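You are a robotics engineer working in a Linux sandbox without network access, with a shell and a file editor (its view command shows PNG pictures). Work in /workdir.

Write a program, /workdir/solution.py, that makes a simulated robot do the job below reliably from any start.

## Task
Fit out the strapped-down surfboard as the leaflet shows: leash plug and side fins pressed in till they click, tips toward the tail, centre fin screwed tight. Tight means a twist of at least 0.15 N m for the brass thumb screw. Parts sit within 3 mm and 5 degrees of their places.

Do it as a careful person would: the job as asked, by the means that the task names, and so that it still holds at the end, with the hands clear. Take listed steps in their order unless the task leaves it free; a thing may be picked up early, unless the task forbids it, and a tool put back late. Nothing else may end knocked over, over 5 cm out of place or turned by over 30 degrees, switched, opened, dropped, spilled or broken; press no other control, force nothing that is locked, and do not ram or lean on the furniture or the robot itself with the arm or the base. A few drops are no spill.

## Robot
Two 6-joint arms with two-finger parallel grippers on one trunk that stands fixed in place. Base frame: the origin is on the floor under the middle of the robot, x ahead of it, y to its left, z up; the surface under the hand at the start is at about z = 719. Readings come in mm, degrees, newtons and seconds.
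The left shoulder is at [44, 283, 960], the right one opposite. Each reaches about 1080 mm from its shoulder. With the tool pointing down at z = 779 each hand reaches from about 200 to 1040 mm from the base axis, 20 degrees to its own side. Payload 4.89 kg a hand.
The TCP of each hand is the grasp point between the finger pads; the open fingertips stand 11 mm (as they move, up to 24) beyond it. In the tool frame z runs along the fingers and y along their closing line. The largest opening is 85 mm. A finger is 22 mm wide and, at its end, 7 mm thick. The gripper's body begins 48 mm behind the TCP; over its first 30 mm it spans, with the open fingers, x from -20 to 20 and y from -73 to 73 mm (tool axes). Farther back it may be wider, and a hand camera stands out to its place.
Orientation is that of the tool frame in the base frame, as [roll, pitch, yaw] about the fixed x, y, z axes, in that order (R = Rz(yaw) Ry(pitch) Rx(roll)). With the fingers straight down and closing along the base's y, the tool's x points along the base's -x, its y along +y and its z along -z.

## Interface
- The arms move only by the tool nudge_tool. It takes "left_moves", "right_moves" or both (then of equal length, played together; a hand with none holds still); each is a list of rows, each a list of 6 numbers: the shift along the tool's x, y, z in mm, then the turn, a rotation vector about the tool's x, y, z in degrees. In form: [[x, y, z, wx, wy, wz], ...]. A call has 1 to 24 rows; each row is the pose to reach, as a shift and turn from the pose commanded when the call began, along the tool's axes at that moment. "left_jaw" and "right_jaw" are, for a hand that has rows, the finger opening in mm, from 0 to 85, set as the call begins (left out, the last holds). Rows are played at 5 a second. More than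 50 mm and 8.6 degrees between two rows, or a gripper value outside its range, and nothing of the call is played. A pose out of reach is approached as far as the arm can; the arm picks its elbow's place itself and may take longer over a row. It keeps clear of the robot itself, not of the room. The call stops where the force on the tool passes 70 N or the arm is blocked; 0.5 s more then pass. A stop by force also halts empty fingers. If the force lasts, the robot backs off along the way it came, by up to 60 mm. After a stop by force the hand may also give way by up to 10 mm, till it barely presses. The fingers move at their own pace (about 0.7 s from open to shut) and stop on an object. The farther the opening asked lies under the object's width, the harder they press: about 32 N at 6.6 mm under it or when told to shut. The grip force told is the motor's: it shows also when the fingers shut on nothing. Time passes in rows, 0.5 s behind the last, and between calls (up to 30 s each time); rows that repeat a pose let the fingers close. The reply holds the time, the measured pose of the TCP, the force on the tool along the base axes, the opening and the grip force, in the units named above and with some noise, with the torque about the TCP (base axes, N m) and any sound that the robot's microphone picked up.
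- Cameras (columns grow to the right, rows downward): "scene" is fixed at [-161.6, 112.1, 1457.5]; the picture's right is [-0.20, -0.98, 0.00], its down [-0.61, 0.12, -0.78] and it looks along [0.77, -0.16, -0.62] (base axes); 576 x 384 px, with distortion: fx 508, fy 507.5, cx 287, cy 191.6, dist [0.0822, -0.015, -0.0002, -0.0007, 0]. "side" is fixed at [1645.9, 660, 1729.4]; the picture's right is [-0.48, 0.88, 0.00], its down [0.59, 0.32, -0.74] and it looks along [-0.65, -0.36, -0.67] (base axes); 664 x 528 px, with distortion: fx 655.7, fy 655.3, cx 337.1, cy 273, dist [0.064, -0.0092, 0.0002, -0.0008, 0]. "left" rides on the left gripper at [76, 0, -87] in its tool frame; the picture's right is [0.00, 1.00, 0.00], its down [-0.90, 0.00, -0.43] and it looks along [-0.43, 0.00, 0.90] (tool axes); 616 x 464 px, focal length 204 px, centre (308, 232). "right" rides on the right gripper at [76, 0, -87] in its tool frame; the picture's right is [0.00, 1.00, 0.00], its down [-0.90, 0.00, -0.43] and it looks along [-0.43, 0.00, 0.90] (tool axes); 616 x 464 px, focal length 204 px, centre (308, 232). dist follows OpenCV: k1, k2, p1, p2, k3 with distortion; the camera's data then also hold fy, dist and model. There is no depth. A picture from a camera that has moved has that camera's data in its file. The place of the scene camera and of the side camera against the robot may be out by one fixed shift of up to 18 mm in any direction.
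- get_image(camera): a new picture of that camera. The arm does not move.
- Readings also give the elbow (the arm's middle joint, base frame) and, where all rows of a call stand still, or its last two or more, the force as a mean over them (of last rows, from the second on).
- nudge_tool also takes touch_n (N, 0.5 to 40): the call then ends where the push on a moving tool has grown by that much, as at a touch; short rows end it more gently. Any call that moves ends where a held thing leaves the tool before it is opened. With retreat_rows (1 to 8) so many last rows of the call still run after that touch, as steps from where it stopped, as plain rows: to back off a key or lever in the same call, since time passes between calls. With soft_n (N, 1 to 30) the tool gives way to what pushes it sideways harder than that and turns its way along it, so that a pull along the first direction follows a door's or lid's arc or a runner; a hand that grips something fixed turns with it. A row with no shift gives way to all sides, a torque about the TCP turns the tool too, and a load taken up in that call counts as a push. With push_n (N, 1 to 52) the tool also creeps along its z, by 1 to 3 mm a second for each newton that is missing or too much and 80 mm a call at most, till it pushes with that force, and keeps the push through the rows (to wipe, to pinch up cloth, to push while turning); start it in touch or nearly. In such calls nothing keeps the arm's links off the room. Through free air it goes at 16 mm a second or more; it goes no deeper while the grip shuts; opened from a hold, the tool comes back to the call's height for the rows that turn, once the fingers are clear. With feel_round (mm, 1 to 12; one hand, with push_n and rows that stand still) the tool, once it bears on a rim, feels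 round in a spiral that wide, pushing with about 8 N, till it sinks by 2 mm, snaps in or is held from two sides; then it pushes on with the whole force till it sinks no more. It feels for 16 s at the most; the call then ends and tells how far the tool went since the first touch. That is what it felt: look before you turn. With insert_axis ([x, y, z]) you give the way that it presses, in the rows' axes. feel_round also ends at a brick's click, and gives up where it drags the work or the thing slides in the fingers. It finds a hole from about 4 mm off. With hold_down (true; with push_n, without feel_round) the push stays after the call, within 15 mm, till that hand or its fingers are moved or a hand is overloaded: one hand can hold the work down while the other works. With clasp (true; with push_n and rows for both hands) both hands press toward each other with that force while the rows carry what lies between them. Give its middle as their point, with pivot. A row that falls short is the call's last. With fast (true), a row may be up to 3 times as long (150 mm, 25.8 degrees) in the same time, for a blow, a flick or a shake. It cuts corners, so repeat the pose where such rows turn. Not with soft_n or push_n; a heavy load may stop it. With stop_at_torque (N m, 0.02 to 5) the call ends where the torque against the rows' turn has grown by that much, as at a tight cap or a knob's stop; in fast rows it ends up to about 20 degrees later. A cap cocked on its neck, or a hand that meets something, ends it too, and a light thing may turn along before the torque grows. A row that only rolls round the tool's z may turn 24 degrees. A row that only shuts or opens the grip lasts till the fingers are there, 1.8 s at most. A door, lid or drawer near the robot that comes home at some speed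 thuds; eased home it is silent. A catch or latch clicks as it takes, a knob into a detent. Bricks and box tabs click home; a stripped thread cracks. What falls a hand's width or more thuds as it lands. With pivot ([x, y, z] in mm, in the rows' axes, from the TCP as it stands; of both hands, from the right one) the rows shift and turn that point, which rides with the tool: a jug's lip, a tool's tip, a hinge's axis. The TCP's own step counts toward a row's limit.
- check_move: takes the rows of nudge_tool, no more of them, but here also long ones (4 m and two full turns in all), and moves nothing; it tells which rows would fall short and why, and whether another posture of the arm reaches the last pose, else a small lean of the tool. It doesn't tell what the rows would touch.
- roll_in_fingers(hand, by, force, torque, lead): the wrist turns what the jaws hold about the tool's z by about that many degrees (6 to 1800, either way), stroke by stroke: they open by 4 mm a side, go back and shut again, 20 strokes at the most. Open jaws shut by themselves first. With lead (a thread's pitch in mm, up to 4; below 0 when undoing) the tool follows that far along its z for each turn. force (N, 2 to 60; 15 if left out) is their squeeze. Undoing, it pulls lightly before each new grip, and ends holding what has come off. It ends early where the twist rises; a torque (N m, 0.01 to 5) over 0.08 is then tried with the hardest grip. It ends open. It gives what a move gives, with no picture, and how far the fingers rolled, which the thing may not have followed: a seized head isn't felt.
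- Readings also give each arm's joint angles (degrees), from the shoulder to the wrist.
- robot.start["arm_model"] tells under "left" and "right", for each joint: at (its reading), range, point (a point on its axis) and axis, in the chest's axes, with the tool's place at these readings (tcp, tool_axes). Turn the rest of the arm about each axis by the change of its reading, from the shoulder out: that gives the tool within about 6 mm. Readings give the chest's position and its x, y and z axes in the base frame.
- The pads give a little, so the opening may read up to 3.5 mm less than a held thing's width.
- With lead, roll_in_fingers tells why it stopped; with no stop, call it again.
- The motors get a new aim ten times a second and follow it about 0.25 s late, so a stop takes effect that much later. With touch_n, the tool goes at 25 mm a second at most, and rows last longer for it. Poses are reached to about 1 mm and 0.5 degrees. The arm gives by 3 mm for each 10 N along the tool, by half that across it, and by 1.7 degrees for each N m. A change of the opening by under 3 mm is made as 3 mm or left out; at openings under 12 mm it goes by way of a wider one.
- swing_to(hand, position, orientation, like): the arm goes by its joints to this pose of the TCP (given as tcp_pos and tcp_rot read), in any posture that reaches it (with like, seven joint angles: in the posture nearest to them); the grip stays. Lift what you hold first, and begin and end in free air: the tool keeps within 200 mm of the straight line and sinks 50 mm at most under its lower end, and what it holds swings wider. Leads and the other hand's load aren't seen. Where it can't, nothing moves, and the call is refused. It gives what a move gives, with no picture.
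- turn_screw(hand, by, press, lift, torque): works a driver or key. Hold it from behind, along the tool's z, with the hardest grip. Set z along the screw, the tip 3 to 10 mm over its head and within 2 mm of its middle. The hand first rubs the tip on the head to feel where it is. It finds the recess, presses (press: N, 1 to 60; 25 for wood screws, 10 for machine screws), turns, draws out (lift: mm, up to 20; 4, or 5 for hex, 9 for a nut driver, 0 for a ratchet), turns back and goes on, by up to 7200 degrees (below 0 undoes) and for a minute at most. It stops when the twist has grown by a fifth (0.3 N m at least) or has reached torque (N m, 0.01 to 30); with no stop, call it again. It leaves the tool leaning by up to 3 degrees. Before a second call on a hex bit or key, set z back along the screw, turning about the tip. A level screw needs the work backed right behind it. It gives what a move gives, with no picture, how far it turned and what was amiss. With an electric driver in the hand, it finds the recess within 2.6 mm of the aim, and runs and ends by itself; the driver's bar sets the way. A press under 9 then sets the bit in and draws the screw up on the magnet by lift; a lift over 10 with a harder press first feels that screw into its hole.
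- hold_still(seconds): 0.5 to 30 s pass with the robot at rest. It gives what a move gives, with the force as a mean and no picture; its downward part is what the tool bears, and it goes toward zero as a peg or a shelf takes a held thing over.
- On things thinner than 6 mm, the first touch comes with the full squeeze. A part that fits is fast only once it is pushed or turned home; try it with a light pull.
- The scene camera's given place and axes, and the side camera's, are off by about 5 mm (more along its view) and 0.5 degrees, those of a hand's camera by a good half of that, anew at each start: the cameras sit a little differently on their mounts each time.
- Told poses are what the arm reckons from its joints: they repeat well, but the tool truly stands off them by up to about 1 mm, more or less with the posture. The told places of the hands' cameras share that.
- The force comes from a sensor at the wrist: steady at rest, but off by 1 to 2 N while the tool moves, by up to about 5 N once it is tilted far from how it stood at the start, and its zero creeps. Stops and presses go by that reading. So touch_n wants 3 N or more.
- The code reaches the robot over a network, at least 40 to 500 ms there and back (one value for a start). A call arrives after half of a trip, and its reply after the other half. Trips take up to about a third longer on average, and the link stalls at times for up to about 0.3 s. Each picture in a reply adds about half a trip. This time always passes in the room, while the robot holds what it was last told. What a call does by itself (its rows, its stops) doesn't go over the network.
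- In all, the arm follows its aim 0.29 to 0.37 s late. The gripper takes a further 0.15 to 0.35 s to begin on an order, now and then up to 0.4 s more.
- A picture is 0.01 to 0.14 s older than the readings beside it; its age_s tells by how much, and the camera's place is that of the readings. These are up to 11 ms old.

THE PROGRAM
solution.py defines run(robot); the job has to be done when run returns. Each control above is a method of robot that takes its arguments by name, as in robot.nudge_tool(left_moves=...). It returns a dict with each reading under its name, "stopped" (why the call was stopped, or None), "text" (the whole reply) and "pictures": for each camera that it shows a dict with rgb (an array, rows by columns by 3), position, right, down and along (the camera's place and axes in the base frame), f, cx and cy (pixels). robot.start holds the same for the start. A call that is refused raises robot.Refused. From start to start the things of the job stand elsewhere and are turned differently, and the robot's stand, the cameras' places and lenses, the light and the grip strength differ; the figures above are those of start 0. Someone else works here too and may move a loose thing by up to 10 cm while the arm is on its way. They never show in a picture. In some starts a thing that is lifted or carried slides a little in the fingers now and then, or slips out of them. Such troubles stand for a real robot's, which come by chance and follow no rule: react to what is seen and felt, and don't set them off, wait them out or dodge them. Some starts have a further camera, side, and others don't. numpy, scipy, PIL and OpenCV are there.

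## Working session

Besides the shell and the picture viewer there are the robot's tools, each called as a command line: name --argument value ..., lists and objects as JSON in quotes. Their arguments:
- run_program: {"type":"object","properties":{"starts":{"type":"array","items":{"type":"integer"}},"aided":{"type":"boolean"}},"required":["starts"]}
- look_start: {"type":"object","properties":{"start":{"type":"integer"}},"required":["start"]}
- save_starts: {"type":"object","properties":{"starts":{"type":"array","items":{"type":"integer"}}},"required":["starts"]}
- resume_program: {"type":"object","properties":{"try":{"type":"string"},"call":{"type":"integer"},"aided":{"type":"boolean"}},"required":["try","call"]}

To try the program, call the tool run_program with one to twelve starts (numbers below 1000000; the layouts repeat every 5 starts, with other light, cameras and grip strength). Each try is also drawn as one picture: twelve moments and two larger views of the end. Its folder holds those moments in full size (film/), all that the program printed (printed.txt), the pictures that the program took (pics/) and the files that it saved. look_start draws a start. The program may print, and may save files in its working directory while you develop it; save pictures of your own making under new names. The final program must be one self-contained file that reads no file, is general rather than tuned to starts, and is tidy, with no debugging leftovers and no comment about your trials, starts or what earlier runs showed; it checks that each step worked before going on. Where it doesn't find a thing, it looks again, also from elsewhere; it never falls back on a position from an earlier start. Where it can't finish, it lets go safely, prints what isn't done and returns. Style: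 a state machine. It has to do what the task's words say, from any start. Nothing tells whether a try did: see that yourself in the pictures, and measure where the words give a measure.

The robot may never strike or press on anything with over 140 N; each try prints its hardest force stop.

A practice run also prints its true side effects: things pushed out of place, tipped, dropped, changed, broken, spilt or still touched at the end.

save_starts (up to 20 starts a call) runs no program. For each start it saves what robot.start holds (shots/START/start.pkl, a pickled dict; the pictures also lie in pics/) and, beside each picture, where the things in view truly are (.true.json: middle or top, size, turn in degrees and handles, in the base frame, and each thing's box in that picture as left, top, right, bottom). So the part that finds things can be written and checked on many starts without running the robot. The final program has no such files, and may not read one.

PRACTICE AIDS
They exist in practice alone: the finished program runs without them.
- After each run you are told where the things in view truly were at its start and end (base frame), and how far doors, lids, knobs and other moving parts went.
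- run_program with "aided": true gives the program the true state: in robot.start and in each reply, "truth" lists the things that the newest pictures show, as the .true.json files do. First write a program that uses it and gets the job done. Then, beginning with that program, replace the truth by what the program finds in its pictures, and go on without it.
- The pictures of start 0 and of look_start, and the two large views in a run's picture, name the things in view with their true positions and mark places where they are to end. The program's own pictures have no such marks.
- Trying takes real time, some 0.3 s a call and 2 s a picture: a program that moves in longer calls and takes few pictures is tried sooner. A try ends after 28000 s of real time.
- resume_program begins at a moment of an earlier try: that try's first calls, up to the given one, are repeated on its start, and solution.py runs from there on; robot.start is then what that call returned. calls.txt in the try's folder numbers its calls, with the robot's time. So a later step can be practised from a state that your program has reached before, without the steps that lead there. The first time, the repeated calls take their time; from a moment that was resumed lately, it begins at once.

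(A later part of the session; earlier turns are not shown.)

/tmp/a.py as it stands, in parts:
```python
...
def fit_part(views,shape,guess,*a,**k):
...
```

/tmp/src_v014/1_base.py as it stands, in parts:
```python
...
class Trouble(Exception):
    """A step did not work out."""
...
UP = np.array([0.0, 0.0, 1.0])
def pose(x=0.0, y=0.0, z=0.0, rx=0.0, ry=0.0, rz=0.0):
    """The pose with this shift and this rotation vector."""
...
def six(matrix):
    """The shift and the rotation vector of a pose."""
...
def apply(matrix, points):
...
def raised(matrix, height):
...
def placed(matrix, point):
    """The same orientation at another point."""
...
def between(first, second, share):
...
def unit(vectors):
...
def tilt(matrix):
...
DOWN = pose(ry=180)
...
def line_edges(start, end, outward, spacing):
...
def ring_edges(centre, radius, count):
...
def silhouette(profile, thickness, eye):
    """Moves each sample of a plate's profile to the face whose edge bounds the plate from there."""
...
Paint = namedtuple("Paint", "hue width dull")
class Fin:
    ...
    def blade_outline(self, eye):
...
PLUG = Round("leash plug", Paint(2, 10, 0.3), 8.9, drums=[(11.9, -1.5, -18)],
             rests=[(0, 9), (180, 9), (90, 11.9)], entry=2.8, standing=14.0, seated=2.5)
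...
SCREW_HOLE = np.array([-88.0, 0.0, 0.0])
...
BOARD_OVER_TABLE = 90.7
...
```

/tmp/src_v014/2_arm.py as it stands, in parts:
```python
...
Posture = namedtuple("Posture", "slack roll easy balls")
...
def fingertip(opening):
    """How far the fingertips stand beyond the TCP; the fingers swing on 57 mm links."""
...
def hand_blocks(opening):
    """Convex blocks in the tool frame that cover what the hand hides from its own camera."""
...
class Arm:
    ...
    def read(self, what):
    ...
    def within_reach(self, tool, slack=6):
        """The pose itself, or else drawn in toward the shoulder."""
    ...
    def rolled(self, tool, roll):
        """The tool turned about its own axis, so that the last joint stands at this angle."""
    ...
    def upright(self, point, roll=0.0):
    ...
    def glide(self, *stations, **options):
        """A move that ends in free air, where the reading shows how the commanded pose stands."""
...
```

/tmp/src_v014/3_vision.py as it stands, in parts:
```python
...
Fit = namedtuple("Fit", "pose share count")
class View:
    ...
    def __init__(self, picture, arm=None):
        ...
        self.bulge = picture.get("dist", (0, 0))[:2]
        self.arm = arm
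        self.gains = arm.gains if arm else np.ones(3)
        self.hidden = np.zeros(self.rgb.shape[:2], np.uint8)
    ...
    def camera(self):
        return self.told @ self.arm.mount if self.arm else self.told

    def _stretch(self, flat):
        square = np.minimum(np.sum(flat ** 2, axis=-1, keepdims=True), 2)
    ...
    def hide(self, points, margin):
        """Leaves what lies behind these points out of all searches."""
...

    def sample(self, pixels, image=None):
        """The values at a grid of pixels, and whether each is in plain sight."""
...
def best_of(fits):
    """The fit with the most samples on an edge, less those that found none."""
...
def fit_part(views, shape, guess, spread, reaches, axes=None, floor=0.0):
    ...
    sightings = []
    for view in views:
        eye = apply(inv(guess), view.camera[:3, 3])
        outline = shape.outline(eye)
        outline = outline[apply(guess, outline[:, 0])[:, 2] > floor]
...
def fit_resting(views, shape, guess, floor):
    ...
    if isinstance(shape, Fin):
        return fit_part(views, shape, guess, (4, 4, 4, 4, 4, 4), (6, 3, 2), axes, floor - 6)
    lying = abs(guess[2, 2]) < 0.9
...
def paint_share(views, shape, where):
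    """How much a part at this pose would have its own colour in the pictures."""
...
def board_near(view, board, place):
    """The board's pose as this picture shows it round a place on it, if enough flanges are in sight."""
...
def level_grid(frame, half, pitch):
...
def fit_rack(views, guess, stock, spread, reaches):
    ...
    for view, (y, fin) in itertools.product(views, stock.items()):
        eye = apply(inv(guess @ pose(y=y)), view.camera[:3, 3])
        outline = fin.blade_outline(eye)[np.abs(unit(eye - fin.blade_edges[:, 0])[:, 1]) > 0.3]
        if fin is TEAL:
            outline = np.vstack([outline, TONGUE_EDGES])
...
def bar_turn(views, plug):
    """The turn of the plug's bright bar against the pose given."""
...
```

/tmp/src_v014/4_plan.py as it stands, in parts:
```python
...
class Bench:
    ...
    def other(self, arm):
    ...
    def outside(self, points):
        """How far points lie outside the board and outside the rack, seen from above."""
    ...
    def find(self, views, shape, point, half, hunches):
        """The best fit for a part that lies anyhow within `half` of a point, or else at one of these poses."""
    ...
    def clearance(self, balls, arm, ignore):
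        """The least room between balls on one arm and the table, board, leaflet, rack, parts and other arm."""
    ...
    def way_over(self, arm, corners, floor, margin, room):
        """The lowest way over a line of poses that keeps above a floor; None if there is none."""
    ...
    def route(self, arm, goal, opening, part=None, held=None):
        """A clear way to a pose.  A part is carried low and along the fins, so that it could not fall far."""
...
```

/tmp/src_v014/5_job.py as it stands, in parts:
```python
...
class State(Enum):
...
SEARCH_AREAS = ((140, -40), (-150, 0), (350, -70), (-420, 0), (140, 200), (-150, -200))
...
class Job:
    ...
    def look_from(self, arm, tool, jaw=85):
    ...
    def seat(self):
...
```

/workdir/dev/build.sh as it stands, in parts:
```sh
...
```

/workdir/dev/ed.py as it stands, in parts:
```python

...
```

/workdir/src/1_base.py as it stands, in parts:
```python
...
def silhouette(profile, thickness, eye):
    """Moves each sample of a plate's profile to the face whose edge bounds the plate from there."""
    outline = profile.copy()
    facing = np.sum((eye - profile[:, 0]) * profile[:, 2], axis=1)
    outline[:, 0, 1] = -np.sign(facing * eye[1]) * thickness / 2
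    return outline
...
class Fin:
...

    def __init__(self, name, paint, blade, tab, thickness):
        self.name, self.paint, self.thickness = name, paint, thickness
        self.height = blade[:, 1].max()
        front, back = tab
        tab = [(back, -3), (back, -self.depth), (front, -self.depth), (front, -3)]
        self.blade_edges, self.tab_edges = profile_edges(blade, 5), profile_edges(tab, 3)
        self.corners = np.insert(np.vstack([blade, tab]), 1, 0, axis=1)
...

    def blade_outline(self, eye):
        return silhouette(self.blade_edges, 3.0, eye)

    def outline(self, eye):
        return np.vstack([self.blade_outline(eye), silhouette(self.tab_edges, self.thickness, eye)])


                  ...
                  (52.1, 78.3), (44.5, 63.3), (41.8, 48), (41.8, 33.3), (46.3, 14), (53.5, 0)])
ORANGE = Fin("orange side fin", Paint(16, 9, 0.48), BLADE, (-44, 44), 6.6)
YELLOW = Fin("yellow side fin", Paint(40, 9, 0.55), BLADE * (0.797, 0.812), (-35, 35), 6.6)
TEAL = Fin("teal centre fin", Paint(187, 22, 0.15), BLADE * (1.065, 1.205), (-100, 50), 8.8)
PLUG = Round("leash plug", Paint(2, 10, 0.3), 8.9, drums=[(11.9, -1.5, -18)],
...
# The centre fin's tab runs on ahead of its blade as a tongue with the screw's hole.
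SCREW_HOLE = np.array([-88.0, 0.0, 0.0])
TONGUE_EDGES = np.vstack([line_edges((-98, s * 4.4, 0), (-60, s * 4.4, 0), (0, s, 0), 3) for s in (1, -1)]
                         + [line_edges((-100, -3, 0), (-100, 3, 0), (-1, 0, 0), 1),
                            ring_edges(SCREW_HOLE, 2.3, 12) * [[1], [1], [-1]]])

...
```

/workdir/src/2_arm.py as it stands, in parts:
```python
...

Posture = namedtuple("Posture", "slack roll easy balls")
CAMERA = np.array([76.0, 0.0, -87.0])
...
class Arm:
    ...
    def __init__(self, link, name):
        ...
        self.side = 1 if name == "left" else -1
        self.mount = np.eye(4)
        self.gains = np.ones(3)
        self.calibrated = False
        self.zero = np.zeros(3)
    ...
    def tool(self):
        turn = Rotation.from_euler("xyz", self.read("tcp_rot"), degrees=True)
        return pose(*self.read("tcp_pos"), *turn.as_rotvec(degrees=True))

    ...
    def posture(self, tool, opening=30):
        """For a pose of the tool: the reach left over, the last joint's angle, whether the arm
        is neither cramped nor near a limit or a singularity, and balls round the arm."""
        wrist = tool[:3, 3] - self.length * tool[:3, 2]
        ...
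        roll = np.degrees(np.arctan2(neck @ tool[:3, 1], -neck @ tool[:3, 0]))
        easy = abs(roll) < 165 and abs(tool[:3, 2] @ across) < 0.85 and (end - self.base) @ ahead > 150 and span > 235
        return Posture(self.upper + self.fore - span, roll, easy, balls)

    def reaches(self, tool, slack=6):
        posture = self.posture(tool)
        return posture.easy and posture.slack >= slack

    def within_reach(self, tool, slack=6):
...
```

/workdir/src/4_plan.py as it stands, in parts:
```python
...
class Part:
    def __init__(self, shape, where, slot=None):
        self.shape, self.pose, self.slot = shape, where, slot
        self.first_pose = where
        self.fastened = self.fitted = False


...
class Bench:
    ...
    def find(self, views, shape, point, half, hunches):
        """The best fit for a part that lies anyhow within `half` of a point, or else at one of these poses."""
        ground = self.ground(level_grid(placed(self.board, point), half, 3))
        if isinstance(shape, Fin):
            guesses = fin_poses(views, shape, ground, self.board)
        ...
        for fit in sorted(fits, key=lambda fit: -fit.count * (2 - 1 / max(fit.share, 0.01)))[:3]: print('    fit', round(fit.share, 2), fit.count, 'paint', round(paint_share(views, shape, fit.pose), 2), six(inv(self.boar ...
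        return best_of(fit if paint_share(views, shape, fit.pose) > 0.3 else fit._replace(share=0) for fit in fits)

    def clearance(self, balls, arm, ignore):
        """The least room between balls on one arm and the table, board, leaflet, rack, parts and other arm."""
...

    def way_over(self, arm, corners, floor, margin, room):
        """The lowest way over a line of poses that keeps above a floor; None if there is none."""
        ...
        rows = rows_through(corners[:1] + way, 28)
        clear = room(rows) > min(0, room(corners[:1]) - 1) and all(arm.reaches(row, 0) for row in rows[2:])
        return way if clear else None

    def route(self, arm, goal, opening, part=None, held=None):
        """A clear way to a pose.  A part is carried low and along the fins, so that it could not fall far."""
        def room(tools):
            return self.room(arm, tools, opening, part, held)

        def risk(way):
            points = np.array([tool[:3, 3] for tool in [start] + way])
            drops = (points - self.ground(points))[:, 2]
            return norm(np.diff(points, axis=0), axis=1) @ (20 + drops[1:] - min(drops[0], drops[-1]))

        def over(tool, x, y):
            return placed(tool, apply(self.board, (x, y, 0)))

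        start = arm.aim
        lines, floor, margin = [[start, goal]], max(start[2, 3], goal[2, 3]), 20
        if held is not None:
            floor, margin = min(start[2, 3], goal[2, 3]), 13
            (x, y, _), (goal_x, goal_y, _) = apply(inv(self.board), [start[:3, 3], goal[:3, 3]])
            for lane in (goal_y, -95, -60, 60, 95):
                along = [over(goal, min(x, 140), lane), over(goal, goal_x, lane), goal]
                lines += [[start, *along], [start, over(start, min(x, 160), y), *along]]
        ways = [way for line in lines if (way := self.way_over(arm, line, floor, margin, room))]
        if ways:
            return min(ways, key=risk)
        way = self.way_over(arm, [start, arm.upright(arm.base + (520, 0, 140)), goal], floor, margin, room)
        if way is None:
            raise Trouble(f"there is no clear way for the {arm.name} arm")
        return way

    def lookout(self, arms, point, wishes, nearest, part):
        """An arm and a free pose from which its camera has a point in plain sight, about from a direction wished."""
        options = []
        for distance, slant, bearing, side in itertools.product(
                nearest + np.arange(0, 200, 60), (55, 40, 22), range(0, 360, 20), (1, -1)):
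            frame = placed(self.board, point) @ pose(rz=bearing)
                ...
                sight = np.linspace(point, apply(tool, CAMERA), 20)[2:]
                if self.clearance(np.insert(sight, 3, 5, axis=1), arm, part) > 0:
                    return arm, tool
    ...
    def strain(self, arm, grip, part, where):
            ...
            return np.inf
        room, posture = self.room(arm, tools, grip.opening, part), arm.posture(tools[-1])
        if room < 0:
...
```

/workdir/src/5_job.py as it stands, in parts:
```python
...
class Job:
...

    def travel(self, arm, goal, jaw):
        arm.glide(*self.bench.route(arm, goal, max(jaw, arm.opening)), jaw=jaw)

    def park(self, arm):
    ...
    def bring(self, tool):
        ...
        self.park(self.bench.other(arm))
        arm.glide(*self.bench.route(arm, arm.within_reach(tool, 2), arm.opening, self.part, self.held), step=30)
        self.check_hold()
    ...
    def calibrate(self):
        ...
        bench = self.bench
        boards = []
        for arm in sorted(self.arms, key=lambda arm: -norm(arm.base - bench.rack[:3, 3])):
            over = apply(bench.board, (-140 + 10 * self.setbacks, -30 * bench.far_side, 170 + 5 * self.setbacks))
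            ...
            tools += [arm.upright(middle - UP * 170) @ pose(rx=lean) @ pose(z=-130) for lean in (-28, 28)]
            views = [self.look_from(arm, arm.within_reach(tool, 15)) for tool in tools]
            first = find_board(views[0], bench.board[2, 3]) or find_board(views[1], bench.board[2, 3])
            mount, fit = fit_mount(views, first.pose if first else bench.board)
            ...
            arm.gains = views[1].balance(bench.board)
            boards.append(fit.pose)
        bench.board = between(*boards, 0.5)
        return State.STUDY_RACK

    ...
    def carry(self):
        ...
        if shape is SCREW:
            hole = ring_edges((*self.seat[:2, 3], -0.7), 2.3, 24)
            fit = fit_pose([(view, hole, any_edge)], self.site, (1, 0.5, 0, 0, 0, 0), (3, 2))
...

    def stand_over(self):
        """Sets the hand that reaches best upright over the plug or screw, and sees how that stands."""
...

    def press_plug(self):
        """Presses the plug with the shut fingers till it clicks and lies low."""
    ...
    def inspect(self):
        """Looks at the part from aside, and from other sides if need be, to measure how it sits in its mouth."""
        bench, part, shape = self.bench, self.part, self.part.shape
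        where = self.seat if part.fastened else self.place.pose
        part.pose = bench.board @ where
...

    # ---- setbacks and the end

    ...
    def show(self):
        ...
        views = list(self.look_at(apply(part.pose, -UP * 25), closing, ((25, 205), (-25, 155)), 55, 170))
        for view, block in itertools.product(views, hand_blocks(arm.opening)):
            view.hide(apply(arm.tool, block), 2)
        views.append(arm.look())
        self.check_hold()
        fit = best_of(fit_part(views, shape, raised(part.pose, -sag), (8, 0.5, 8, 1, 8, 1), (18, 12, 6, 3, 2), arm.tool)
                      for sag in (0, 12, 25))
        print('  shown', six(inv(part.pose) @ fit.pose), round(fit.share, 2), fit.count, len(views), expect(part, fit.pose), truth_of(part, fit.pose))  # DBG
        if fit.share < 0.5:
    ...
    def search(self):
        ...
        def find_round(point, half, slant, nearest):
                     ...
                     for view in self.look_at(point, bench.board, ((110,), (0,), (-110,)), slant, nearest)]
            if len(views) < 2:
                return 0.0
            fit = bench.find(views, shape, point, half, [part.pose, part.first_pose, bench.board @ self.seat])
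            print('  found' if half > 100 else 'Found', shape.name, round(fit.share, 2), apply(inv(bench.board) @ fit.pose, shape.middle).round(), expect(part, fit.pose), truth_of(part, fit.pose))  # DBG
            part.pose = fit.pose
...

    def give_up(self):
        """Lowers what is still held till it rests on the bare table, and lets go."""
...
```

View /workdir/pics/a.png

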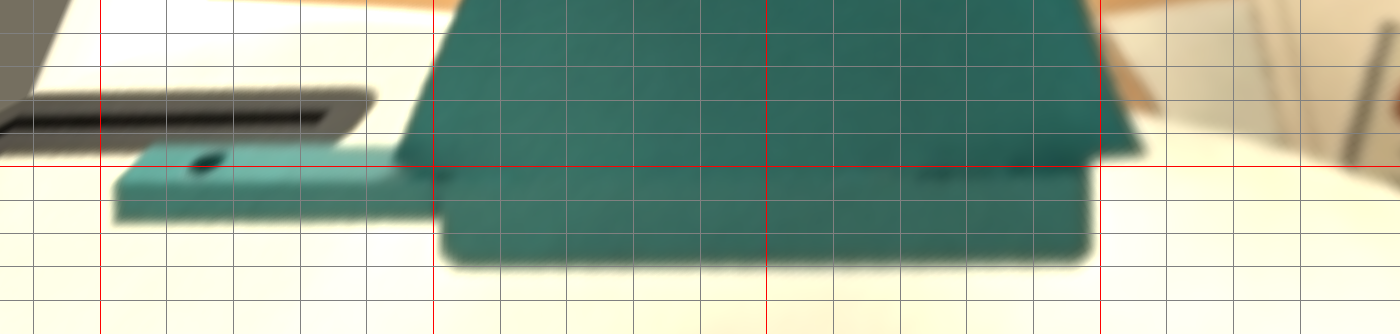

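```bash
cd /workdir && python3 - <<'E'
exec(open('dev/ed.py').read())
# ---------------- base
sub(BASE,'def __init__(self, name, paint, blade, tab, thickness):','def __init__(self, name, paint, blade, half_tab, thickness, tongue=()):')
sub(BASE,'''        front, back = tab
        tab = [(back, -3), (back, -self.depth), (front, -self.depth), (front, -3)]
''','''        tab = [(half_tab, -3), (half_tab, -self.depth), (-half_tab, -self.depth), *(tongue or [(-half_tab, -3)])]
''')
sub(BASE,'BLADE, (-44, 44), 6.6)','BLADE, 44, 6.6)')
sub(BASE,'(-35, 35), 6.6)','35, 6.6)')
sub(BASE,'(-100, 50), 8.8)','50, 8.8, [(-50, -8), (-100, -8), (-100, -2)])')
sub(BASE,'''SCREW_HOLE = np.array([-88.0, 0.0, 0.0])
TONGUE_EDGES = np.vstack([line_edges((-98, s * 4.4, 0), (-60, s * 4.4, 0), (0, s, 0), 3) for s in (1, -1)]
                         + [line_edges((-100, -3, 0), (-100, 3, 0), (-1, 0, 0), 1),
                            ring_edges(SCREW_HOLE, 2.3, 12) * [[1], [1], [-1]]])''','''TONGUE_EDGES = np.vstack([line_edges((-98, s * 4.4, -2), (-60, s * 4.4, -2), (0, s, 0), 3) for s in (1, -1)]
                         + [line_edges((-100, -3, -2), (-100, 3, -2), (-1, 0, 0), 1),
                            ring_edges((-88, 0, -2), 2.3, 12) * [[1], [1], [-1]]])''')
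sub(BASE,'''    """Moves each sample of a plate's profile to the face whose edge bounds the plate from there."""
    outline = profile.copy()
    facing = np.sum((eye - profile[:, 0]) * profile[:, 2], axis=1)
''','''    """The samples of a plate's profile that are not seen edge on, each on the face that bounds the plate."""
    outline = profile[np.abs(unit(eye - profile[:, 0])[:, 1]) > 0.28]
    facing = np.sum((eye - outline[:, 0]) * outline[:, 2], axis=1)
''')
sub(BASE,'''    def blade_outline(self, eye):
        return silhouette(self.blade_edges, 3.0, eye)

    def outline(self, eye):
        return np.vstack([self.blade_outline(eye), silhouette(self.tab_edges, self.thickness, eye)])
''','''    def outline(self, eye):
        return np.vstack([silhouette(self.blade_edges, 3.0, eye), silhouette(self.tab_edges, self.thickness, eye)])
''')
sub(BASE,'Paint(16, 9, 0.48)','Paint(16, 9, 0.45)')
# ---------------- arm
sub(ARM,'"slack roll easy balls"','"slack roll ease balls"')
sub(ARM,'''        """For a pose of the tool: the reach left over, the last joint's angle, whether the arm
        is neither cramped nor near a limit or a singularity, and balls round the arm."""''','''        """For a pose of the tool: the reach left over, the last joint's angle, the ease (0 where the
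        arm is cramped, at a limit or at a singularity, 1 well clear of that), and balls round the arm."""''')
sub(ARM,'''        easy = abs(roll) < 165 and abs(tool[:3, 2] @ across) < 0.85 and (end - self.base) @ ahead > 150 and span > 235
        return Posture(self.upper + self.fore - span, roll, easy, balls)

    def reaches(self, tool, slack=6):
        posture = self.posture(tool)
        return posture.easy and posture.slack >= slack
''','''        ease = min((172 - abs(roll)) / 10, (0.93 - abs(tool[:3, 2] @ across)) / 0.08,
                   ((end - self.base) @ ahead - 120) / 30, (span - 220) / 20)
        return Posture(self.upper + self.fore - span, roll, ease, balls)

    def reaches(self, tool, slack, ease=1):
        posture = self.posture(tool)
        return posture.ease >= ease and posture.slack >= slack
''')
sub(ARM,'''        self.mount = np.eye(4)
''','''        self.mount = np.eye(4)
        self.bias = np.zeros(3)
''')
sub(ARM,'pose(*self.read("tcp_pos"), *turn','pose(*self.read("tcp_pos") - self.bias, *turn')
# ---------------- vision
sub(VIS,'return self.told @ self.arm.mount if self.arm else self.told','return pose(*-self.arm.bias) @ self.told @ self.arm.mount if self.arm else self.told')
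s=open(VIS).read()
a=s.index('        self.arm = arm\n        self.gains'); b=s.index('    def _stretch')
s=s[:a]+'''        self.camera, self.gains = self.told, np.ones(3)
        self.hidden = np.zeros(self.rgb.shape[:2], np.uint8)
        self.arm = arm  # DBG
        if arm:
            self.camera, self.gains = pose(*-arm.bias) @ self.told @ arm.mount, arm.gains
            self.hide_hand(arm)

'''+s[b:]
s=s.replace('''    def sample(self, pixels''','''    def hide_hand(self, arm):
        for block in hand_blocks(arm.opening):
            self.hide(apply(arm.tool, block), 3 if arm.calibrated else 10)

    def sample(self, pixels''')
open(VIS,'w').write(s)
sub(VIS,'axes, floor - 6)','axes, (floor + 4) * (tilt(guess) < 60))')
sub(VIS,'''        eye = apply(inv(guess @ pose(y=y)), view.camera[:3, 3])
        outline = fin.blade_outline(eye)[np.abs(unit(eye - fin.blade_edges[:, 0])[:, 1]) > 0.3]
''','''        outline = fin.outline(apply(inv(guess @ pose(y=y)), view.camera[:3, 3]))
        outline = outline[outline[:, 0, 2] > 0]
''')
# ---------------- plan
sub(PLAN,'''        self.first_pose = where
''','''        self.first_pose = where
        self.suspects = []
''')
sub(PLAN,'''        return best_of(fit if paint_share(views, shape, fit.pose) > 0.3 else fit._replace(share=0) for fit in fits)
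''','''        return best_of(fit if plausible(fit) else fit._replace(share=0.0) for fit in fits)
''')
sub(PLAN,'''        ground = self.ground(level_grid(placed(self.board, point), half, 3))
''','''        def plausible(fit):
            middle = apply(fit.pose, shape.middle)
            over = (middle - self.ground(middle))[2]
            return fit.count > 50 and (over > -12 or over < -55) and paint_share(views, shape, fit.pose) > 0.3

        ground = self.ground(level_grid(placed(self.board, point), half, 3))
''')
cut(PLAN,'    def clearance(','    def way_over','''    def clearance(self, balls, ignore, arms):
        """The least room from balls to the table, board, rack, leaflet, all parts but one and these arms."""
        centres = balls[:, :3]
        x, y, z = apply(inv(self.board), centres).T
        off_board, off_rack = self.outside(centres)
        before_leaflet = 185 + 0.35 * z - self.far_side * y
        rooms = [z + BOARD_OVER_TABLE, np.max([off_board, z, -55 - z], axis=0),
                 np.maximum(off_rack, centres[:, 2] - self.rack[2, 3] + 1),
                 np.max([before_leaflet, z - 185, -130 - x], axis=0)]
        hulls = np.vstack([apply(where, part.shape.hull)
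                           for part in self.parts if part is not ignore for where in [part.pose] + part.suspects])
        rooms.append(cKDTree(hulls, balanced_tree=False).query(centres)[0] - 3)
        for others in (arm.balls for arm in arms):
            rooms.append(np.min(norm(centres[:, None] - others[:, :3], axis=2) - others[:, 3], axis=1))
        return np.min(np.min(rooms, axis=0) - balls[:, 3])

    def room(self, arm, tools, opening, part=None, held=None, alone=False):
        """The least room round the arm, and round the part if it is held and may sag, at these poses."""
        balls = [arm.posture(tool, opening).balls for tool in tools]
        if held is not None:
            sag = UP * (12 if isinstance(part.shape, Fin) else 0)
            balls += [np.insert(apply(tool @ held, part.shape.hull) - sag, 3, 3, axis=1) for tool in tools]
        return self.clearance(np.vstack(balls), part, [] if alone else [self.other(arm)])

''')
sub(PLAN,'arm.reaches(row, 0) for row','arm.reaches(row, 0, 0) for row')
cut(PLAN,'    def route(','    def lookout','''    def route(self, arm, goal, opening, part=None, held=None):
        """A clear way to a pose, or None.  A part is carried low and along the fins, so that it could not fall far."""
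        def room(tools):
            return self.room(arm, tools, opening, part, held)

        def risk(way):
            points = np.array([tool[:3, 3] for tool in [start] + way])
            drops = (points - self.ground(points))[:, 2]
            return norm(np.diff(points, axis=0), axis=1) @ (20 + drops[1:] - min(drops[0], drops[-1]))

        def over(tool, x, y):
            return placed(tool, apply(self.board, (x, y, 0)))

        def drawn_in(tool):
            return pose(*140 * unit((arm.base - tool[:3, 3]) * (1, 1, 0))) @ tool

        def ways(detours, floors, margin):
            for floor, detour in itertools.product(floors, detours):
                if way := self.way_over(arm, [start, *detour, goal], floor, margin, room):
                    yield way

        start = arm.aim
        low, high = sorted((start[2, 3], goal[2, 3]))
        if held is not None:
            (x, y, _), (goal_x, goal_y, _) = apply(inv(self.board), [start[:3, 3], goal[:3, 3]])
            lanes = [[over(goal, min(x, 140), lane), over(goal, goal_x, lane)] for lane in (goal_y, -95, -60, 60, 95)]
            lanes += [[over(start, min(x, 160), y), *lane] for lane in lanes]
            if best := min(ways([[], *lanes], [low], 13), key=risk, default=None):
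                return best
        detours = [[], [drawn_in(goal)], [drawn_in(start)], [drawn_in(start), drawn_in(goal)],
                   [arm.upright(arm.base + (520, 0, 140))]]
        return next(ways(detours, (high, low), 20), None)

''')
sub(PLAN,'if self.clearance(np.insert(sight, 3, 5, axis=1), arm, part) > 0:','if self.clearance(np.insert(sight, 3, 5, axis=1), part, [self.other(arm)]) > 0 and self.route(arm, tool, 85):')
sub(PLAN,'self.room(arm, tools, grip.opening, part), arm','self.room(arm, tools, grip.opening, part, alone=True), arm')
# ---------------- job
sub(JOB,'''    def travel(self, arm, goal, jaw):
        arm.glide(*self.bench.route(arm, goal, max(jaw, arm.opening)), jaw=jaw)
''','''    def way_to(self, arm, goal, *load):
        way = self.bench.route(arm, goal, *load)
        if way is None:
            raise Trouble(f"there is no clear way for the {arm.name} arm")
        return way

    def travel(self, arm, goal, jaw):
        """Takes an empty hand to a pose; while a part is astray, it feels its way down."""
        way = self.way_to(arm, goal, max(jaw, arm.opening))
        if self.part and self.part.suspects:
            arm.glide(*way[:-1], jaw=jaw)
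            arm.glide(goal, step=10, touch=8)
        else:
            arm.glide(*way, jaw=jaw)
''')
sub(JOB,'arm.glide(*self.bench.route(arm, arm.within_reach(tool, 2)','arm.glide(*self.way_to(arm, arm.within_reach(tool, 2)')
sub(JOB,'''        boards = []
''','''        boards = {}
''')
sub(JOB,'''            boards.append(fit.pose)
        bench.board = between(*boards, 0.5)
''','''            boards[arm] = fit.pose
        bench.board = between(*boards.values(), 0.5)
        for arm, board in boards.items():
            arm.bias = apply(board - bench.board, (-140, 0, 0))
            arm.aim = pose(*-arm.bias) @ arm.aim
''')
sub(JOB,'''        views = [self.look_from(arm, arm.within_reach(tool, 15)) for tool in tools]
        rack, order''','''        tools = [arm.rolled(tool, np.clip(arm.posture(tool).roll, -150, 150)) for tool in tools]
        views = [self.look_from(arm, arm.within_reach(tool, 15)) for tool in tools]
        rack, order''')
sub(JOB,'ring_edges((*self.seat[:2, 3], -0.7)','ring_edges((*self.seat[:2, 3], -1.5)')
cut(JOB,'    def stand_over','    def press_plug','''    def measure(self, view, where):
        """Sees how the part sits in its mouth, which leaves it little play but in height.  False if it is not made out."""
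        bench, part, shape = self.bench, self.part, self.part.shape
        self.site = board_near(view, bench.board, where)
        play = (2, 0.3, 3, 0.3, 3, 0) if isinstance(shape, Fin) else (0.3, 0.3, 3, 0, 0, 0)
        fit = best_of(fit_part([view], shape, self.site @ pose(*where[:2, 3], height), play, (6, 3, 2), floor=self.site[2, 3])
                      for height in (shape.standing, shape.seated))
        if shape is PLUG:
            fit = fit._replace(pose=fit.pose @ pose(rz=bar_turn([view], fit.pose)))
        print('  sits', shape.name, six(inv(self.site @ pose(*where[:2, 3], shape.seated)) @ fit.pose), round(fit.share, 2), fit.count, view.arm.name, six(inv(fit.pose) @ view.camera)[:3], truth_of(part, fit.pose))  # DBG
        made_out = fit.share > 0.55 and fit.count > 20
        if made_out:
            part.pose = bench.board @ inv(self.site) @ fit.pose
        return made_out

    def stand_over(self):
        """Sets the hand that reaches best upright over the plug or screw, and sees how that stands."""
        shape = self.part.shape
        tool = self.bench.board @ pose(*self.seat[:2, 3], shape.standing + fingertip(36) + 10) @ DOWN
        self.arm = max(self.arms, key=lambda arm: min(8, arm.posture(tool).slack) + (arm is self.arm))
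        if not self.measure(self.look_from(self.arm, tool, 36), self.seat):
            raise Trouble(f"the {shape.name} does not stand in its place")

''')
cut(JOB,'''        bench, part, shape = self.bench, self.part, self.part.shape
        where = self.seat if''','    # ---- setbacks','''        bench, part = self.bench, self.part
        where = self.seat if part.fastened else self.place.pose
        part.pose = bench.board @ where
        middle = apply(part.pose, part.shape.core).mean(axis=0)
        if not any(self.measure(view, where) for view in self.look_at(middle, bench.board, ((90, -90), (60,), (-120,)), 55, 170)):
            raise Trouble(f"the {part.shape.name} is not seen in its place")
        return State.CHOOSE

''')
sub(JOB,'''        for view, block in itertools.product(views, hand_blocks(arm.opening)):
            view.hide(apply(arm.tool, block), 2)
''','''        for view in views:
            view.hide_hand(arm)
''')
sub(JOB,'''        fit = best_of(fit_part(views, shape, raised(part.pose, -sag), (8, 0.5, 8, 1, 8, 1), (18, 12, 6, 3, 2), arm.tool)
                      for sag in (0, 12, 25))
''','''        play = (8, 3, 8, 4, 8, 4) if self.grip.by_edges else (8, 0, 8, 0, 8, 0)
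        fit = best_of(fit_part(views, shape, raised(part.pose, -sag), play, (18, 12, 6, 3, 2), arm.tool)
                      for sag in (0, 12, 25))
''')
cut(JOB,'''            if len(views) < 2:
                return 0.0''','    def give_up','''            fit = bench.find(views, shape, point, half, [part.suspects[-1], part.first_pose, bench.board @ self.seat])
            print('  found' if half > 100 else 'Found', shape.name, round(fit.share, 2), fit.count, apply(inv(bench.board) @ fit.pose, shape.middle).round(), expect(part, fit.pose), truth_of(part, fit.pose))  # DBG
            part.suspects += [fit.pose] * (fit.share > 0.45)
            return fit.share

        part.slot, part.suspects = None, part.suspects + [part.pose]
        areas = apply(bench.board, [(x, y * bench.far_side, 0) for x, y in SEARCH_AREAS])
        for x, y, _ in (part.pose[:3, 3], *areas):
            if find_round(np.array([x, y, bench.board[2, 3] + 30]), 270, 30, 290) > 0.45:
                if find_round(apply(part.suspects[-1], shape.middle), 60, 42, 170) > 0.62:
                    part.pose, part.suspects = part.suspects[-1], []
                    return State.CHOOSE
        print(f"The {shape.name} is nowhere to be seen.")
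        return State.GIVE_UP

''')
sub(PLAN,'''        ground = self.ground(level_grid(placed(self.board, point), half, 3))
''','''        if len(views) < 2:
            return Fit(hunches[0], 0.0, 0)
        ground = self.ground(level_grid(placed(self.board, point), half, 3))
''')
E
dev/build.sh && python3 dev/t_plan.py | cut -c1-60 | head -20
```

```text
1747 solution.py
layout 0
   leash plug right cost 205 grip [-0.  0. 11.  0. -0.  0.] 
   centre fin left cost 210 grip [13.  0. 87.  0. -0.  0.] t
   thumb screw left cost 201 grip [-0.  0. 11.  0. -0.  0.] 
   far front fin left cost 244 grip [29.  0. 95.  0. 35.  0.
   near front fin left cost 211 grip [11.  0. 69.  0. -0.  0
   far rear fin left cost 210 grip [ 9.  0. 56.  0. -0.  0.]
   near rear fin left cost 211 grip [ 9.  0. 56.  0. -0.  0.
layout 1
   leash plug left cost 211 grip [-0.  0. 11.  0. -0.  0.] t
   centre fin left cost 210 grip [13.  0. 87.  0. -0.  0.] t
   thumb screw left cost 201 grip [-0.  0. 11.  0. -0.  0.] 
   far front fin left cost 235 grip [21.  0. 91.  0. 25.  0.
   near front fin left cost 211 grip [11.  0. 69.  0. -0.  0
   far rear fin left cost 210 grip [ 9.  0. 56.  0. -0.  0.]
   near rear fin left cost 211 grip [ 9.  0. 56.  0. -0.  0.
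layout 2
   leash plug right cost 211 grip [-0.  0. 11.  0. -0.  0.] 
   centre fin right cost 210 grip [13.  0. 87.  0. -0.  0.] 
   thumb screw right cost 221 grip [   4.    0.   11.  -16. 
```

run_program --starts '[25,16,28,31,19,20]' --aided true

```text
start 25: the program ran to its end; ended at 755 s after 246 calls; force stops 0; side effects: none; picture: runs/015_start25/film.png
truly, at the start (base frame, mm): teal centre fin middle [439.0, -121.0, 798.0], turned -129.0 degrees; orange side fin middle [386.0, -103.0, 787.0], turned -129.0 degrees; orange side fin middle [510.0, -203.0, 787.0], turned -129.0 degrees; yellow side fin middle [346.0, -68.0, 776.0], turned -129.0 degrees; yellow side fin middle [470.0, -168.0, 776.0], turned -129.0 degrees; brass thumb screw middle [415.0, 11.0, 741.0], turned -129.0 degrees; red leash plug middle [465.0, -30.0, 746.0], turned -133.0 degrees; leaflet middle [791.0, -195.0, 852.0], turned -130.0 degrees
truly, at the end (base frame, mm): teal centre fin middle [787.0, 200.0, 869.0], turned -129.0 degrees; orange side fin middle [997.0, 246.0, 859.0], turned -129.0 degrees; orange side fin middle [786.0, 415.0, 859.0], turned -129.0 degrees; yellow side fin middle [885.0, 147.0, 848.0], turned -129.0 degrees; yellow side fin middle [713.0, 285.0, 848.0], turned -129.0 degrees; brass thumb screw middle [837.0, 262.0, 813.0], turned -91.0 degrees; red leash plug middle [710.0, 106.0, 803.0], turned 51.0 degrees
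LOCATE: the leash plug is no longer where it was
Found leash plug 0.64 126 [ 293. -155.  -63.] E[405.5 -23.8 745.4] y42.0 t0.0 f737.2 T[406 -25 746] y-137 t0 f737
All parts are fitted.
snaps 5 tight 1

start 16: the program ran to its end; ended at 1304 s after 368 calls; force stops 0; side effects: none; picture: runs/015_start16/film.png
truly, at the start (base frame, mm): teal centre fin middle [485.0, -61.0, 794.0], turned -122.0 degrees; orange side fin middle [429.0, -50.0, 783.0], turned -122.0 degrees; orange side fin middle [564.0, -134.0, 783.0], turned -122.0 degrees; yellow side fin middle [386.0, -20.0, 773.0], turned -122.0 degrees; yellow side fin middle [521.0, -104.0, 773.0], turned -122.0 degrees; brass thumb screw middle [444.0, 67.0, 737.0], turned -122.0 degrees; red leash plug middle [494.0, 32.0, 743.0], turned -117.0 degrees; leaflet middle [876.0, -130.0, 848.0], turned -108.0 degrees
truly, at the end (base frame, mm): teal centre fin middle [791.0, 300.0, 866.0], turned -122.0 degrees; orange side fin middle [1039.0, 325.0, 808.0], turned -119.0 degrees; orange side fin middle [564.0, -134.0, 783.0], turned -122.0 degrees; yellow side fin middle [386.0, -20.0, 773.0], turned -122.0 degrees; yellow side fin middle [521.0, -104.0, 773.0], turned -122.0 degrees; brass thumb screw middle [833.0, 367.0, 809.0], turned -94.0 degrees; red leash plug middle [727.0, 196.0, 800.0], turned 58.0 degrees; truck hanger middle [258.0, -737.0, 795.0], turned -122.0 degrees; leaflet middle [580.0, -878.0, 848.0], turned -122.0 degrees
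      #134 nudge_tool ['stopped in row 8 (left hand): the held thing left the tool; the commanded pose is now the measured one']
CARRY: the part slipped out of the left hand
Found orange side fin 0.85 253 [-275.  194.    2.] E[1039.1  323.2  807.9] y-119.4 t91.4 f806.6 T[1039  325  808] y-119 t91 f803
CHOOSE: no hand can bring the orange side fin to its place
Found orange side fin 0.73 216 [-275.  194.    2.] E[1039.1  323.   807.5] y-119.7 t90.9 f806.9 T[1039  325  808] y-119 t91 f803
CHOOSE: no hand can bring the orange side fin to its place
Found orange side fin 0.76 222 [-275.  194.    2.] E[1039.1  323.2  807.6] y-119.6 t90.9 f806.9 T[1039  325  808] y-119 t91 f803
CHOOSE: no hand can bring the orange side fin to its place
Found orange side fin 0.74 218 [-275.  194.    1.] E[1039.1  322.9  807.2] y-119.7 t90.9 f806.6 T[1039  325  808] y-119 t91 f803
CHOOSE: no hand can bring the orange side fin to its place
Found orange side fin 0.74 216 [-275.  194.    2.] E[1039.   323.   807.5] y-119.6 t90.9 f806.9 T[1039  325  808] y-119 t91 f803
CHOOSE: no hand can bring the orange side fin to its place
Found orange side fin 0.75 220 [-275.  194.    2.] E[1039.   323.   807.5] y-119.6 t90.9 f806.9 T[1039  325  808] y-119 t91 f803
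CHOOSE: no hand can bring the orange side fin to its place
Found orange side fin 0.67 198 [-275.  195.    1.] E[1039.4  322.9  806.9] y-119.7 t91.1 f806.1 T[1039  325  808] y-119 t91 f803
CHOOSE: no hand can bring the orange side fin to its place
Found orange side fin 0.76 222 [-275.  194.    1.] E[1039.2  323.1  807.2] y-119.6 t90.8 f806.7 T[1039  325  808] y-119 t91 f803
CHOOSE: no hand can bring the orange side fin to its place
Found orange side fin 0.69 204 [-275.  195.    1.] E[1039.2  322.8  807.2] y-119.8 t91.0 f806.5 T[1039  325  808] y-119 t91 f803
CHOOSE: no hand can bring the orange side fin to its place
Found orange side fin 0.69 204 [-275.  195.    1.] E[1039.3  322.8  806.9] y-119.8 t91.0 f806.2 T[1039  325  808] y-119 t91 f803
CHOOSE: no hand can bring the orange side fin to its place
Not done: far front fin, near front fin, far rear fin, near rear fin
snaps 1 tight 1

start 28: the program ran to its end; ended at 848 s after 255 calls; force stops 0; side effects: none; picture: runs/015_start28/film.png
truly, at the start (base frame, mm): teal centre fin middle [665.0, -516.0, 801.0], turned -104.0 degrees; orange side fin middle [608.0, -522.0, 790.0], turned -104.0 degrees; orange side fin middle [763.0, -560.0, 790.0], turned -104.0 degrees; yellow side fin middle [557.0, -507.0, 779.0], turned -104.0 degrees; yellow side fin middle [712.0, -545.0, 779.0], turned -104.0 degrees; brass thumb screw middle [586.0, -406.0, 743.0], turned -104.0 degrees; red leash plug middle [645.0, -427.0, 749.0], turned -110.0 degrees
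truly, at the end (base frame, mm): teal centre fin middle [844.0, -78.0, 872.0], turned -104.0 degrees; orange side fin middle [1015.0, 52.0, 862.0], turned -104.0 degrees; orange side fin middle [753.0, 117.0, 862.0], turned -104.0 degrees; yellow side fin middle [955.0, -85.0, 851.0], turned -104.0 degrees; yellow side fin middle [742.0, -32.0, 851.0], turned -104.0 degrees; brass thumb screw middle [863.0, 0.0, 815.0], turned -44.0 degrees; red leash plug middle [815.0, -196.0, 806.0], turned -105.0 degrees
All parts are fitted.
snaps 5 tight 1

start 31: the program ran to its end; ended at 1739 s after 586 calls; force stops 0; side effects: none; picture: runs/015_start31/film.png
truly, at the start (base frame, mm): teal centre fin middle [485.0, -61.0, 794.0], turned -122.0 degrees; orange side fin middle [429.0, -50.0, 783.0], turned -122.0 degrees; orange side fin middle [564.0, -134.0, 783.0], turned -122.0 degrees; yellow side fin middle [386.0, -20.0, 773.0], turned -122.0 degrees; yellow side fin middle [521.0, -104.0, 773.0], turned -122.0 degrees; brass thumb screw middle [444.0, 67.0, 737.0], turned -122.0 degrees; red leash plug middle [494.0, 32.0, 743.0], turned -117.0 degrees; leaflet middle [876.0, -130.0, 848.0], turned -108.0 degrees
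truly, at the end (base frame, mm): teal centre fin middle [790.0, 299.0, 866.0], turned -122.0 degrees; orange side fin middle [994.0, 370.0, 855.0], turned -122.0 degrees; orange side fin middle [765.0, 513.0, 855.0], turned -122.0 degrees; yellow side fin middle [894.0, 258.0, 845.0], turned -122.0 degrees; yellow side fin middle [560.0, 134.0, 718.0], turned -132.0 degrees; brass thumb screw middle [833.0, 367.0, 809.0], turned -92.0 degrees; red leash plug middle [727.0, 196.0, 800.0], turned 59.0 degrees; truck hanger middle [258.0, -737.0, 795.0], turned -122.0 degrees; leaflet middle [580.0, -878.0, 848.0], turned -122.0 degrees
      #51 nudge_tool ['stopped in row 24 (left hand): the held thing left the tool; the commanded pose is now the measured one']
CARRY: the part slipped out of the left hand
Found leash plug 0.78 177 [ 85. -34. -81.] E[653.8 142.3 724. ] y-8.0 t0.0 f715.7 T[653 143 725] y-9 t0 f716
      #232 nudge_tool ['stopped in row 12 (left hand): the held thing left the tool; the commanded pose is now the measured one']
CARRY: the part slipped out of the left hand
Found yellow side fin 0.72 178 [ 141. -108.  -87.] E[559.6 132.5 719.1] y-130.3 t91.5 f717.4 T[560 134 718] y-132 t91 f714
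CHOOSE: no hand can bring the yellow side fin to its place
Found yellow side fin 0.72 176 [ 141. -108.  -87.] E[559.1 132.3 718.5] y-130.5 t91.9 f716.7 T[560 134 718] y-132 t91 f714
CHOOSE: no hand can bring the yellow side fin to its place
Found yellow side fin 0.76 186 [ 141. -108.  -87.] E[559.6 132.5 718.4] y-130.3 t91.4 f717.1 T[560 134 718] y-132 t91 f714
CHOOSE: no hand can bring the yellow side fin to its place
Found yellow side fin 0.72 177 [ 141. -108.  -88.] E[559.  132.4 718.3] y-130.6 t92.6 f716.5 T[560 134 718] y-132 t91 f714
CHOOSE: no hand can bring the yellow side fin to its place
Found yellow side fin 0.73 180 [ 141. -108.  -87.] E[559.1 132.5 718.5] y-130.5 t92.5 f716.8 T[560 134 718] y-132 t91 f714
CHOOSE: no hand can bring the yellow side fin to its place
Found yellow side fin 0.71 174 [ 141. -108.  -88.] E[558.9 132.4 718.2] y-130.7 t92.9 f716.3 T[560 134 718] y-132 t91 f714
CHOOSE: no hand can bring the yellow side fin to its place
Found yellow side fin 0.72 177 [ 141. -108.  -88.] E[559.  132.6 718.2] y-130.6 t92.6 f716.4 T[560 134 718] y-132 t91 f714
CHOOSE: no hand can bring the yellow side fin to its place
Found yellow side fin 0.71 175 [ 141. -108.  -88.] E[559.3 132.5 718.3] y-130.1 t92.3 f716.9 T[560 134 718] y-132 t91 f714
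CHOOSE: no hand can bring the yellow side fin to its place
Found yellow side fin 0.77 189 [ 141. -108.  -88.] E[559.1 132.5 718.1] y-130.2 t92.4 f716.6 T[560 134 718] y-132 t91 f714
CHOOSE: no hand can bring the yellow side fin to its place
Found yellow side fin 0.7 171 [ 141. -108.  -88.] E[559.1 132.6 718. ] y-130.7 t92.6 f716.0 T[560 134 718] y-132 t91 f714
CHOOSE: no hand can bring the yellow side fin to its place
Not done: near rear fin
snaps 4 tight 1

start 19: the program ran to its end; ended at 880 s after 279 calls; force stops 0; side effects: none; picture: runs/015_start19/film.png
truly, at the start (base frame, mm): teal centre fin middle [462.0, -69.0, 797.0], turned -121.0 degrees; orange side fin middle [406.0, -59.0, 786.0], turned -121.0 degrees; orange side fin middle [543.0, -140.0, 786.0], turned -121.0 degrees; yellow side fin middle [362.0, -30.0, 775.0], turned -121.0 degrees; yellow side fin middle [498.0, -111.0, 775.0], turned -121.0 degrees; brass thumb screw middle [419.0, 59.0, 739.0], turned -121.0 degrees; red leash plug middle [456.0, 25.0, 745.0], turned -123.0 degrees; leaflet middle [903.0, -42.0, 851.0], turned -106.0 degrees
truly, at the end (base frame, mm): teal centre fin middle [760.0, 299.0, 868.0], turned -121.0 degrees; orange side fin middle [961.0, 373.0, 858.0], turned -121.0 degrees; orange side fin middle [729.0, 511.0, 858.0], turned -121.0 degrees; yellow side fin middle [864.0, 259.0, 847.0], turned -121.0 degrees; yellow side fin middle [675.0, 371.0, 847.0], turned -121.0 degrees; brass thumb screw middle [801.0, 367.0, 811.0], turned -89.0 degrees; red leash plug middle [698.0, 194.0, 802.0], turned -122.0 degrees; truck hanger middle [249.0, -749.0, 798.0], turned -121.0 degrees; leaflet middle [574.0, -884.0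, 851.0], turned -121.0 degrees
LOCATE: the leash plug is no longer where it was
Found leash plug 0.84 191 [ 269. -121.  -63.] E[456.2  25.  745. ] y58.0 t0.0 f736.7 T[456  25 745] y-123 t0 f736
CARRY: the left arm stopped: stopped in row 5 (left hand): the force on the tool changed by as much as was asked; the commanded pose now lies on the row's line, as far along as the tool got
  shown [ -6.24   0.   -21.65  -0.   -11.23  -0.  ] 0.88 81 3 E[870.8 270.4 885.9] y-120.8 t11.2 f825.9 T[871 271 886] y-121 t12 f823
ENTER: the yellow side fin touches too early
  shown [ 3.71  0.   -5.18 -0.   -2.54  0.  ] 0.81 79 3 E[862.8 257.6 900.9] y-120.7 t2.6 f846.4 T[864 259 901] y-121 t3 f845
All parts are fitted.
snaps 5 tight 1

start 20: the program ran to its end; ended at 868 s after 273 calls; force stops 0; side effects: none; picture: runs/015_start20/film.png
truly, at the start (base frame, mm): teal centre fin middle [439.0, -121.0, 798.0], turned -129.0 degrees; orange side fin middle [386.0, -103.0, 787.0], turned -129.0 degrees; orange side fin middle [510.0, -203.0, 787.0], turned -129.0 degrees; yellow side fin middle [346.0, -68.0, 776.0], turned -129.0 degrees; yellow side fin middle [470.0, -168.0, 776.0], turned -129.0 degrees; brass thumb screw middle [415.0, 11.0, 741.0], turned -129.0 degrees; red leash plug middle [465.0, -30.0, 746.0], turned -133.0 degrees; leaflet middle [791.0, -195.0, 852.0], turned -130.0 degrees
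truly, at the end (base frame, mm): teal centre fin middle [787.0, 201.0, 869.0], turned -129.0 degrees; orange side fin middle [997.0, 246.0, 859.0], turned -129.0 degrees; orange side fin middle [786.0, 415.0, 859.0], turned -129.0 degrees; yellow side fin middle [885.0, 147.0, 848.0], turned -129.0 degrees; yellow side fin middle [713.0, 285.0, 848.0], turned -129.0 degrees; brass thumb screw middle [837.0, 262.0, 813.0], turned -93.0 degrees; red leash plug middle [710.0, 106.0, 803.0], turned -130.0 degrees
ENTER: the orange side fin touches too early
  shown [ 3.37  0.   -5.48  0.   -1.51 -0.  ] 0.9 138 3 E[995.4 243.4 911.8] y-129.0 t1.3 f847.4 T[996 245 912] y-129 t2 f846
      #217 nudge_tool ['stopped in row 14 (left hand): the held thing left the tool; the commanded pose is now the measured one']
CARRY: the part slipped out of the left hand
Found yellow side fin 0.85 117 [121. -58. -38.] E[587.3  47.  772.7] y-130.0 t1.0 f719.7 T[589  48 772] y-130 t0 f719
All parts are fitted.
snaps 5 tight 1
```

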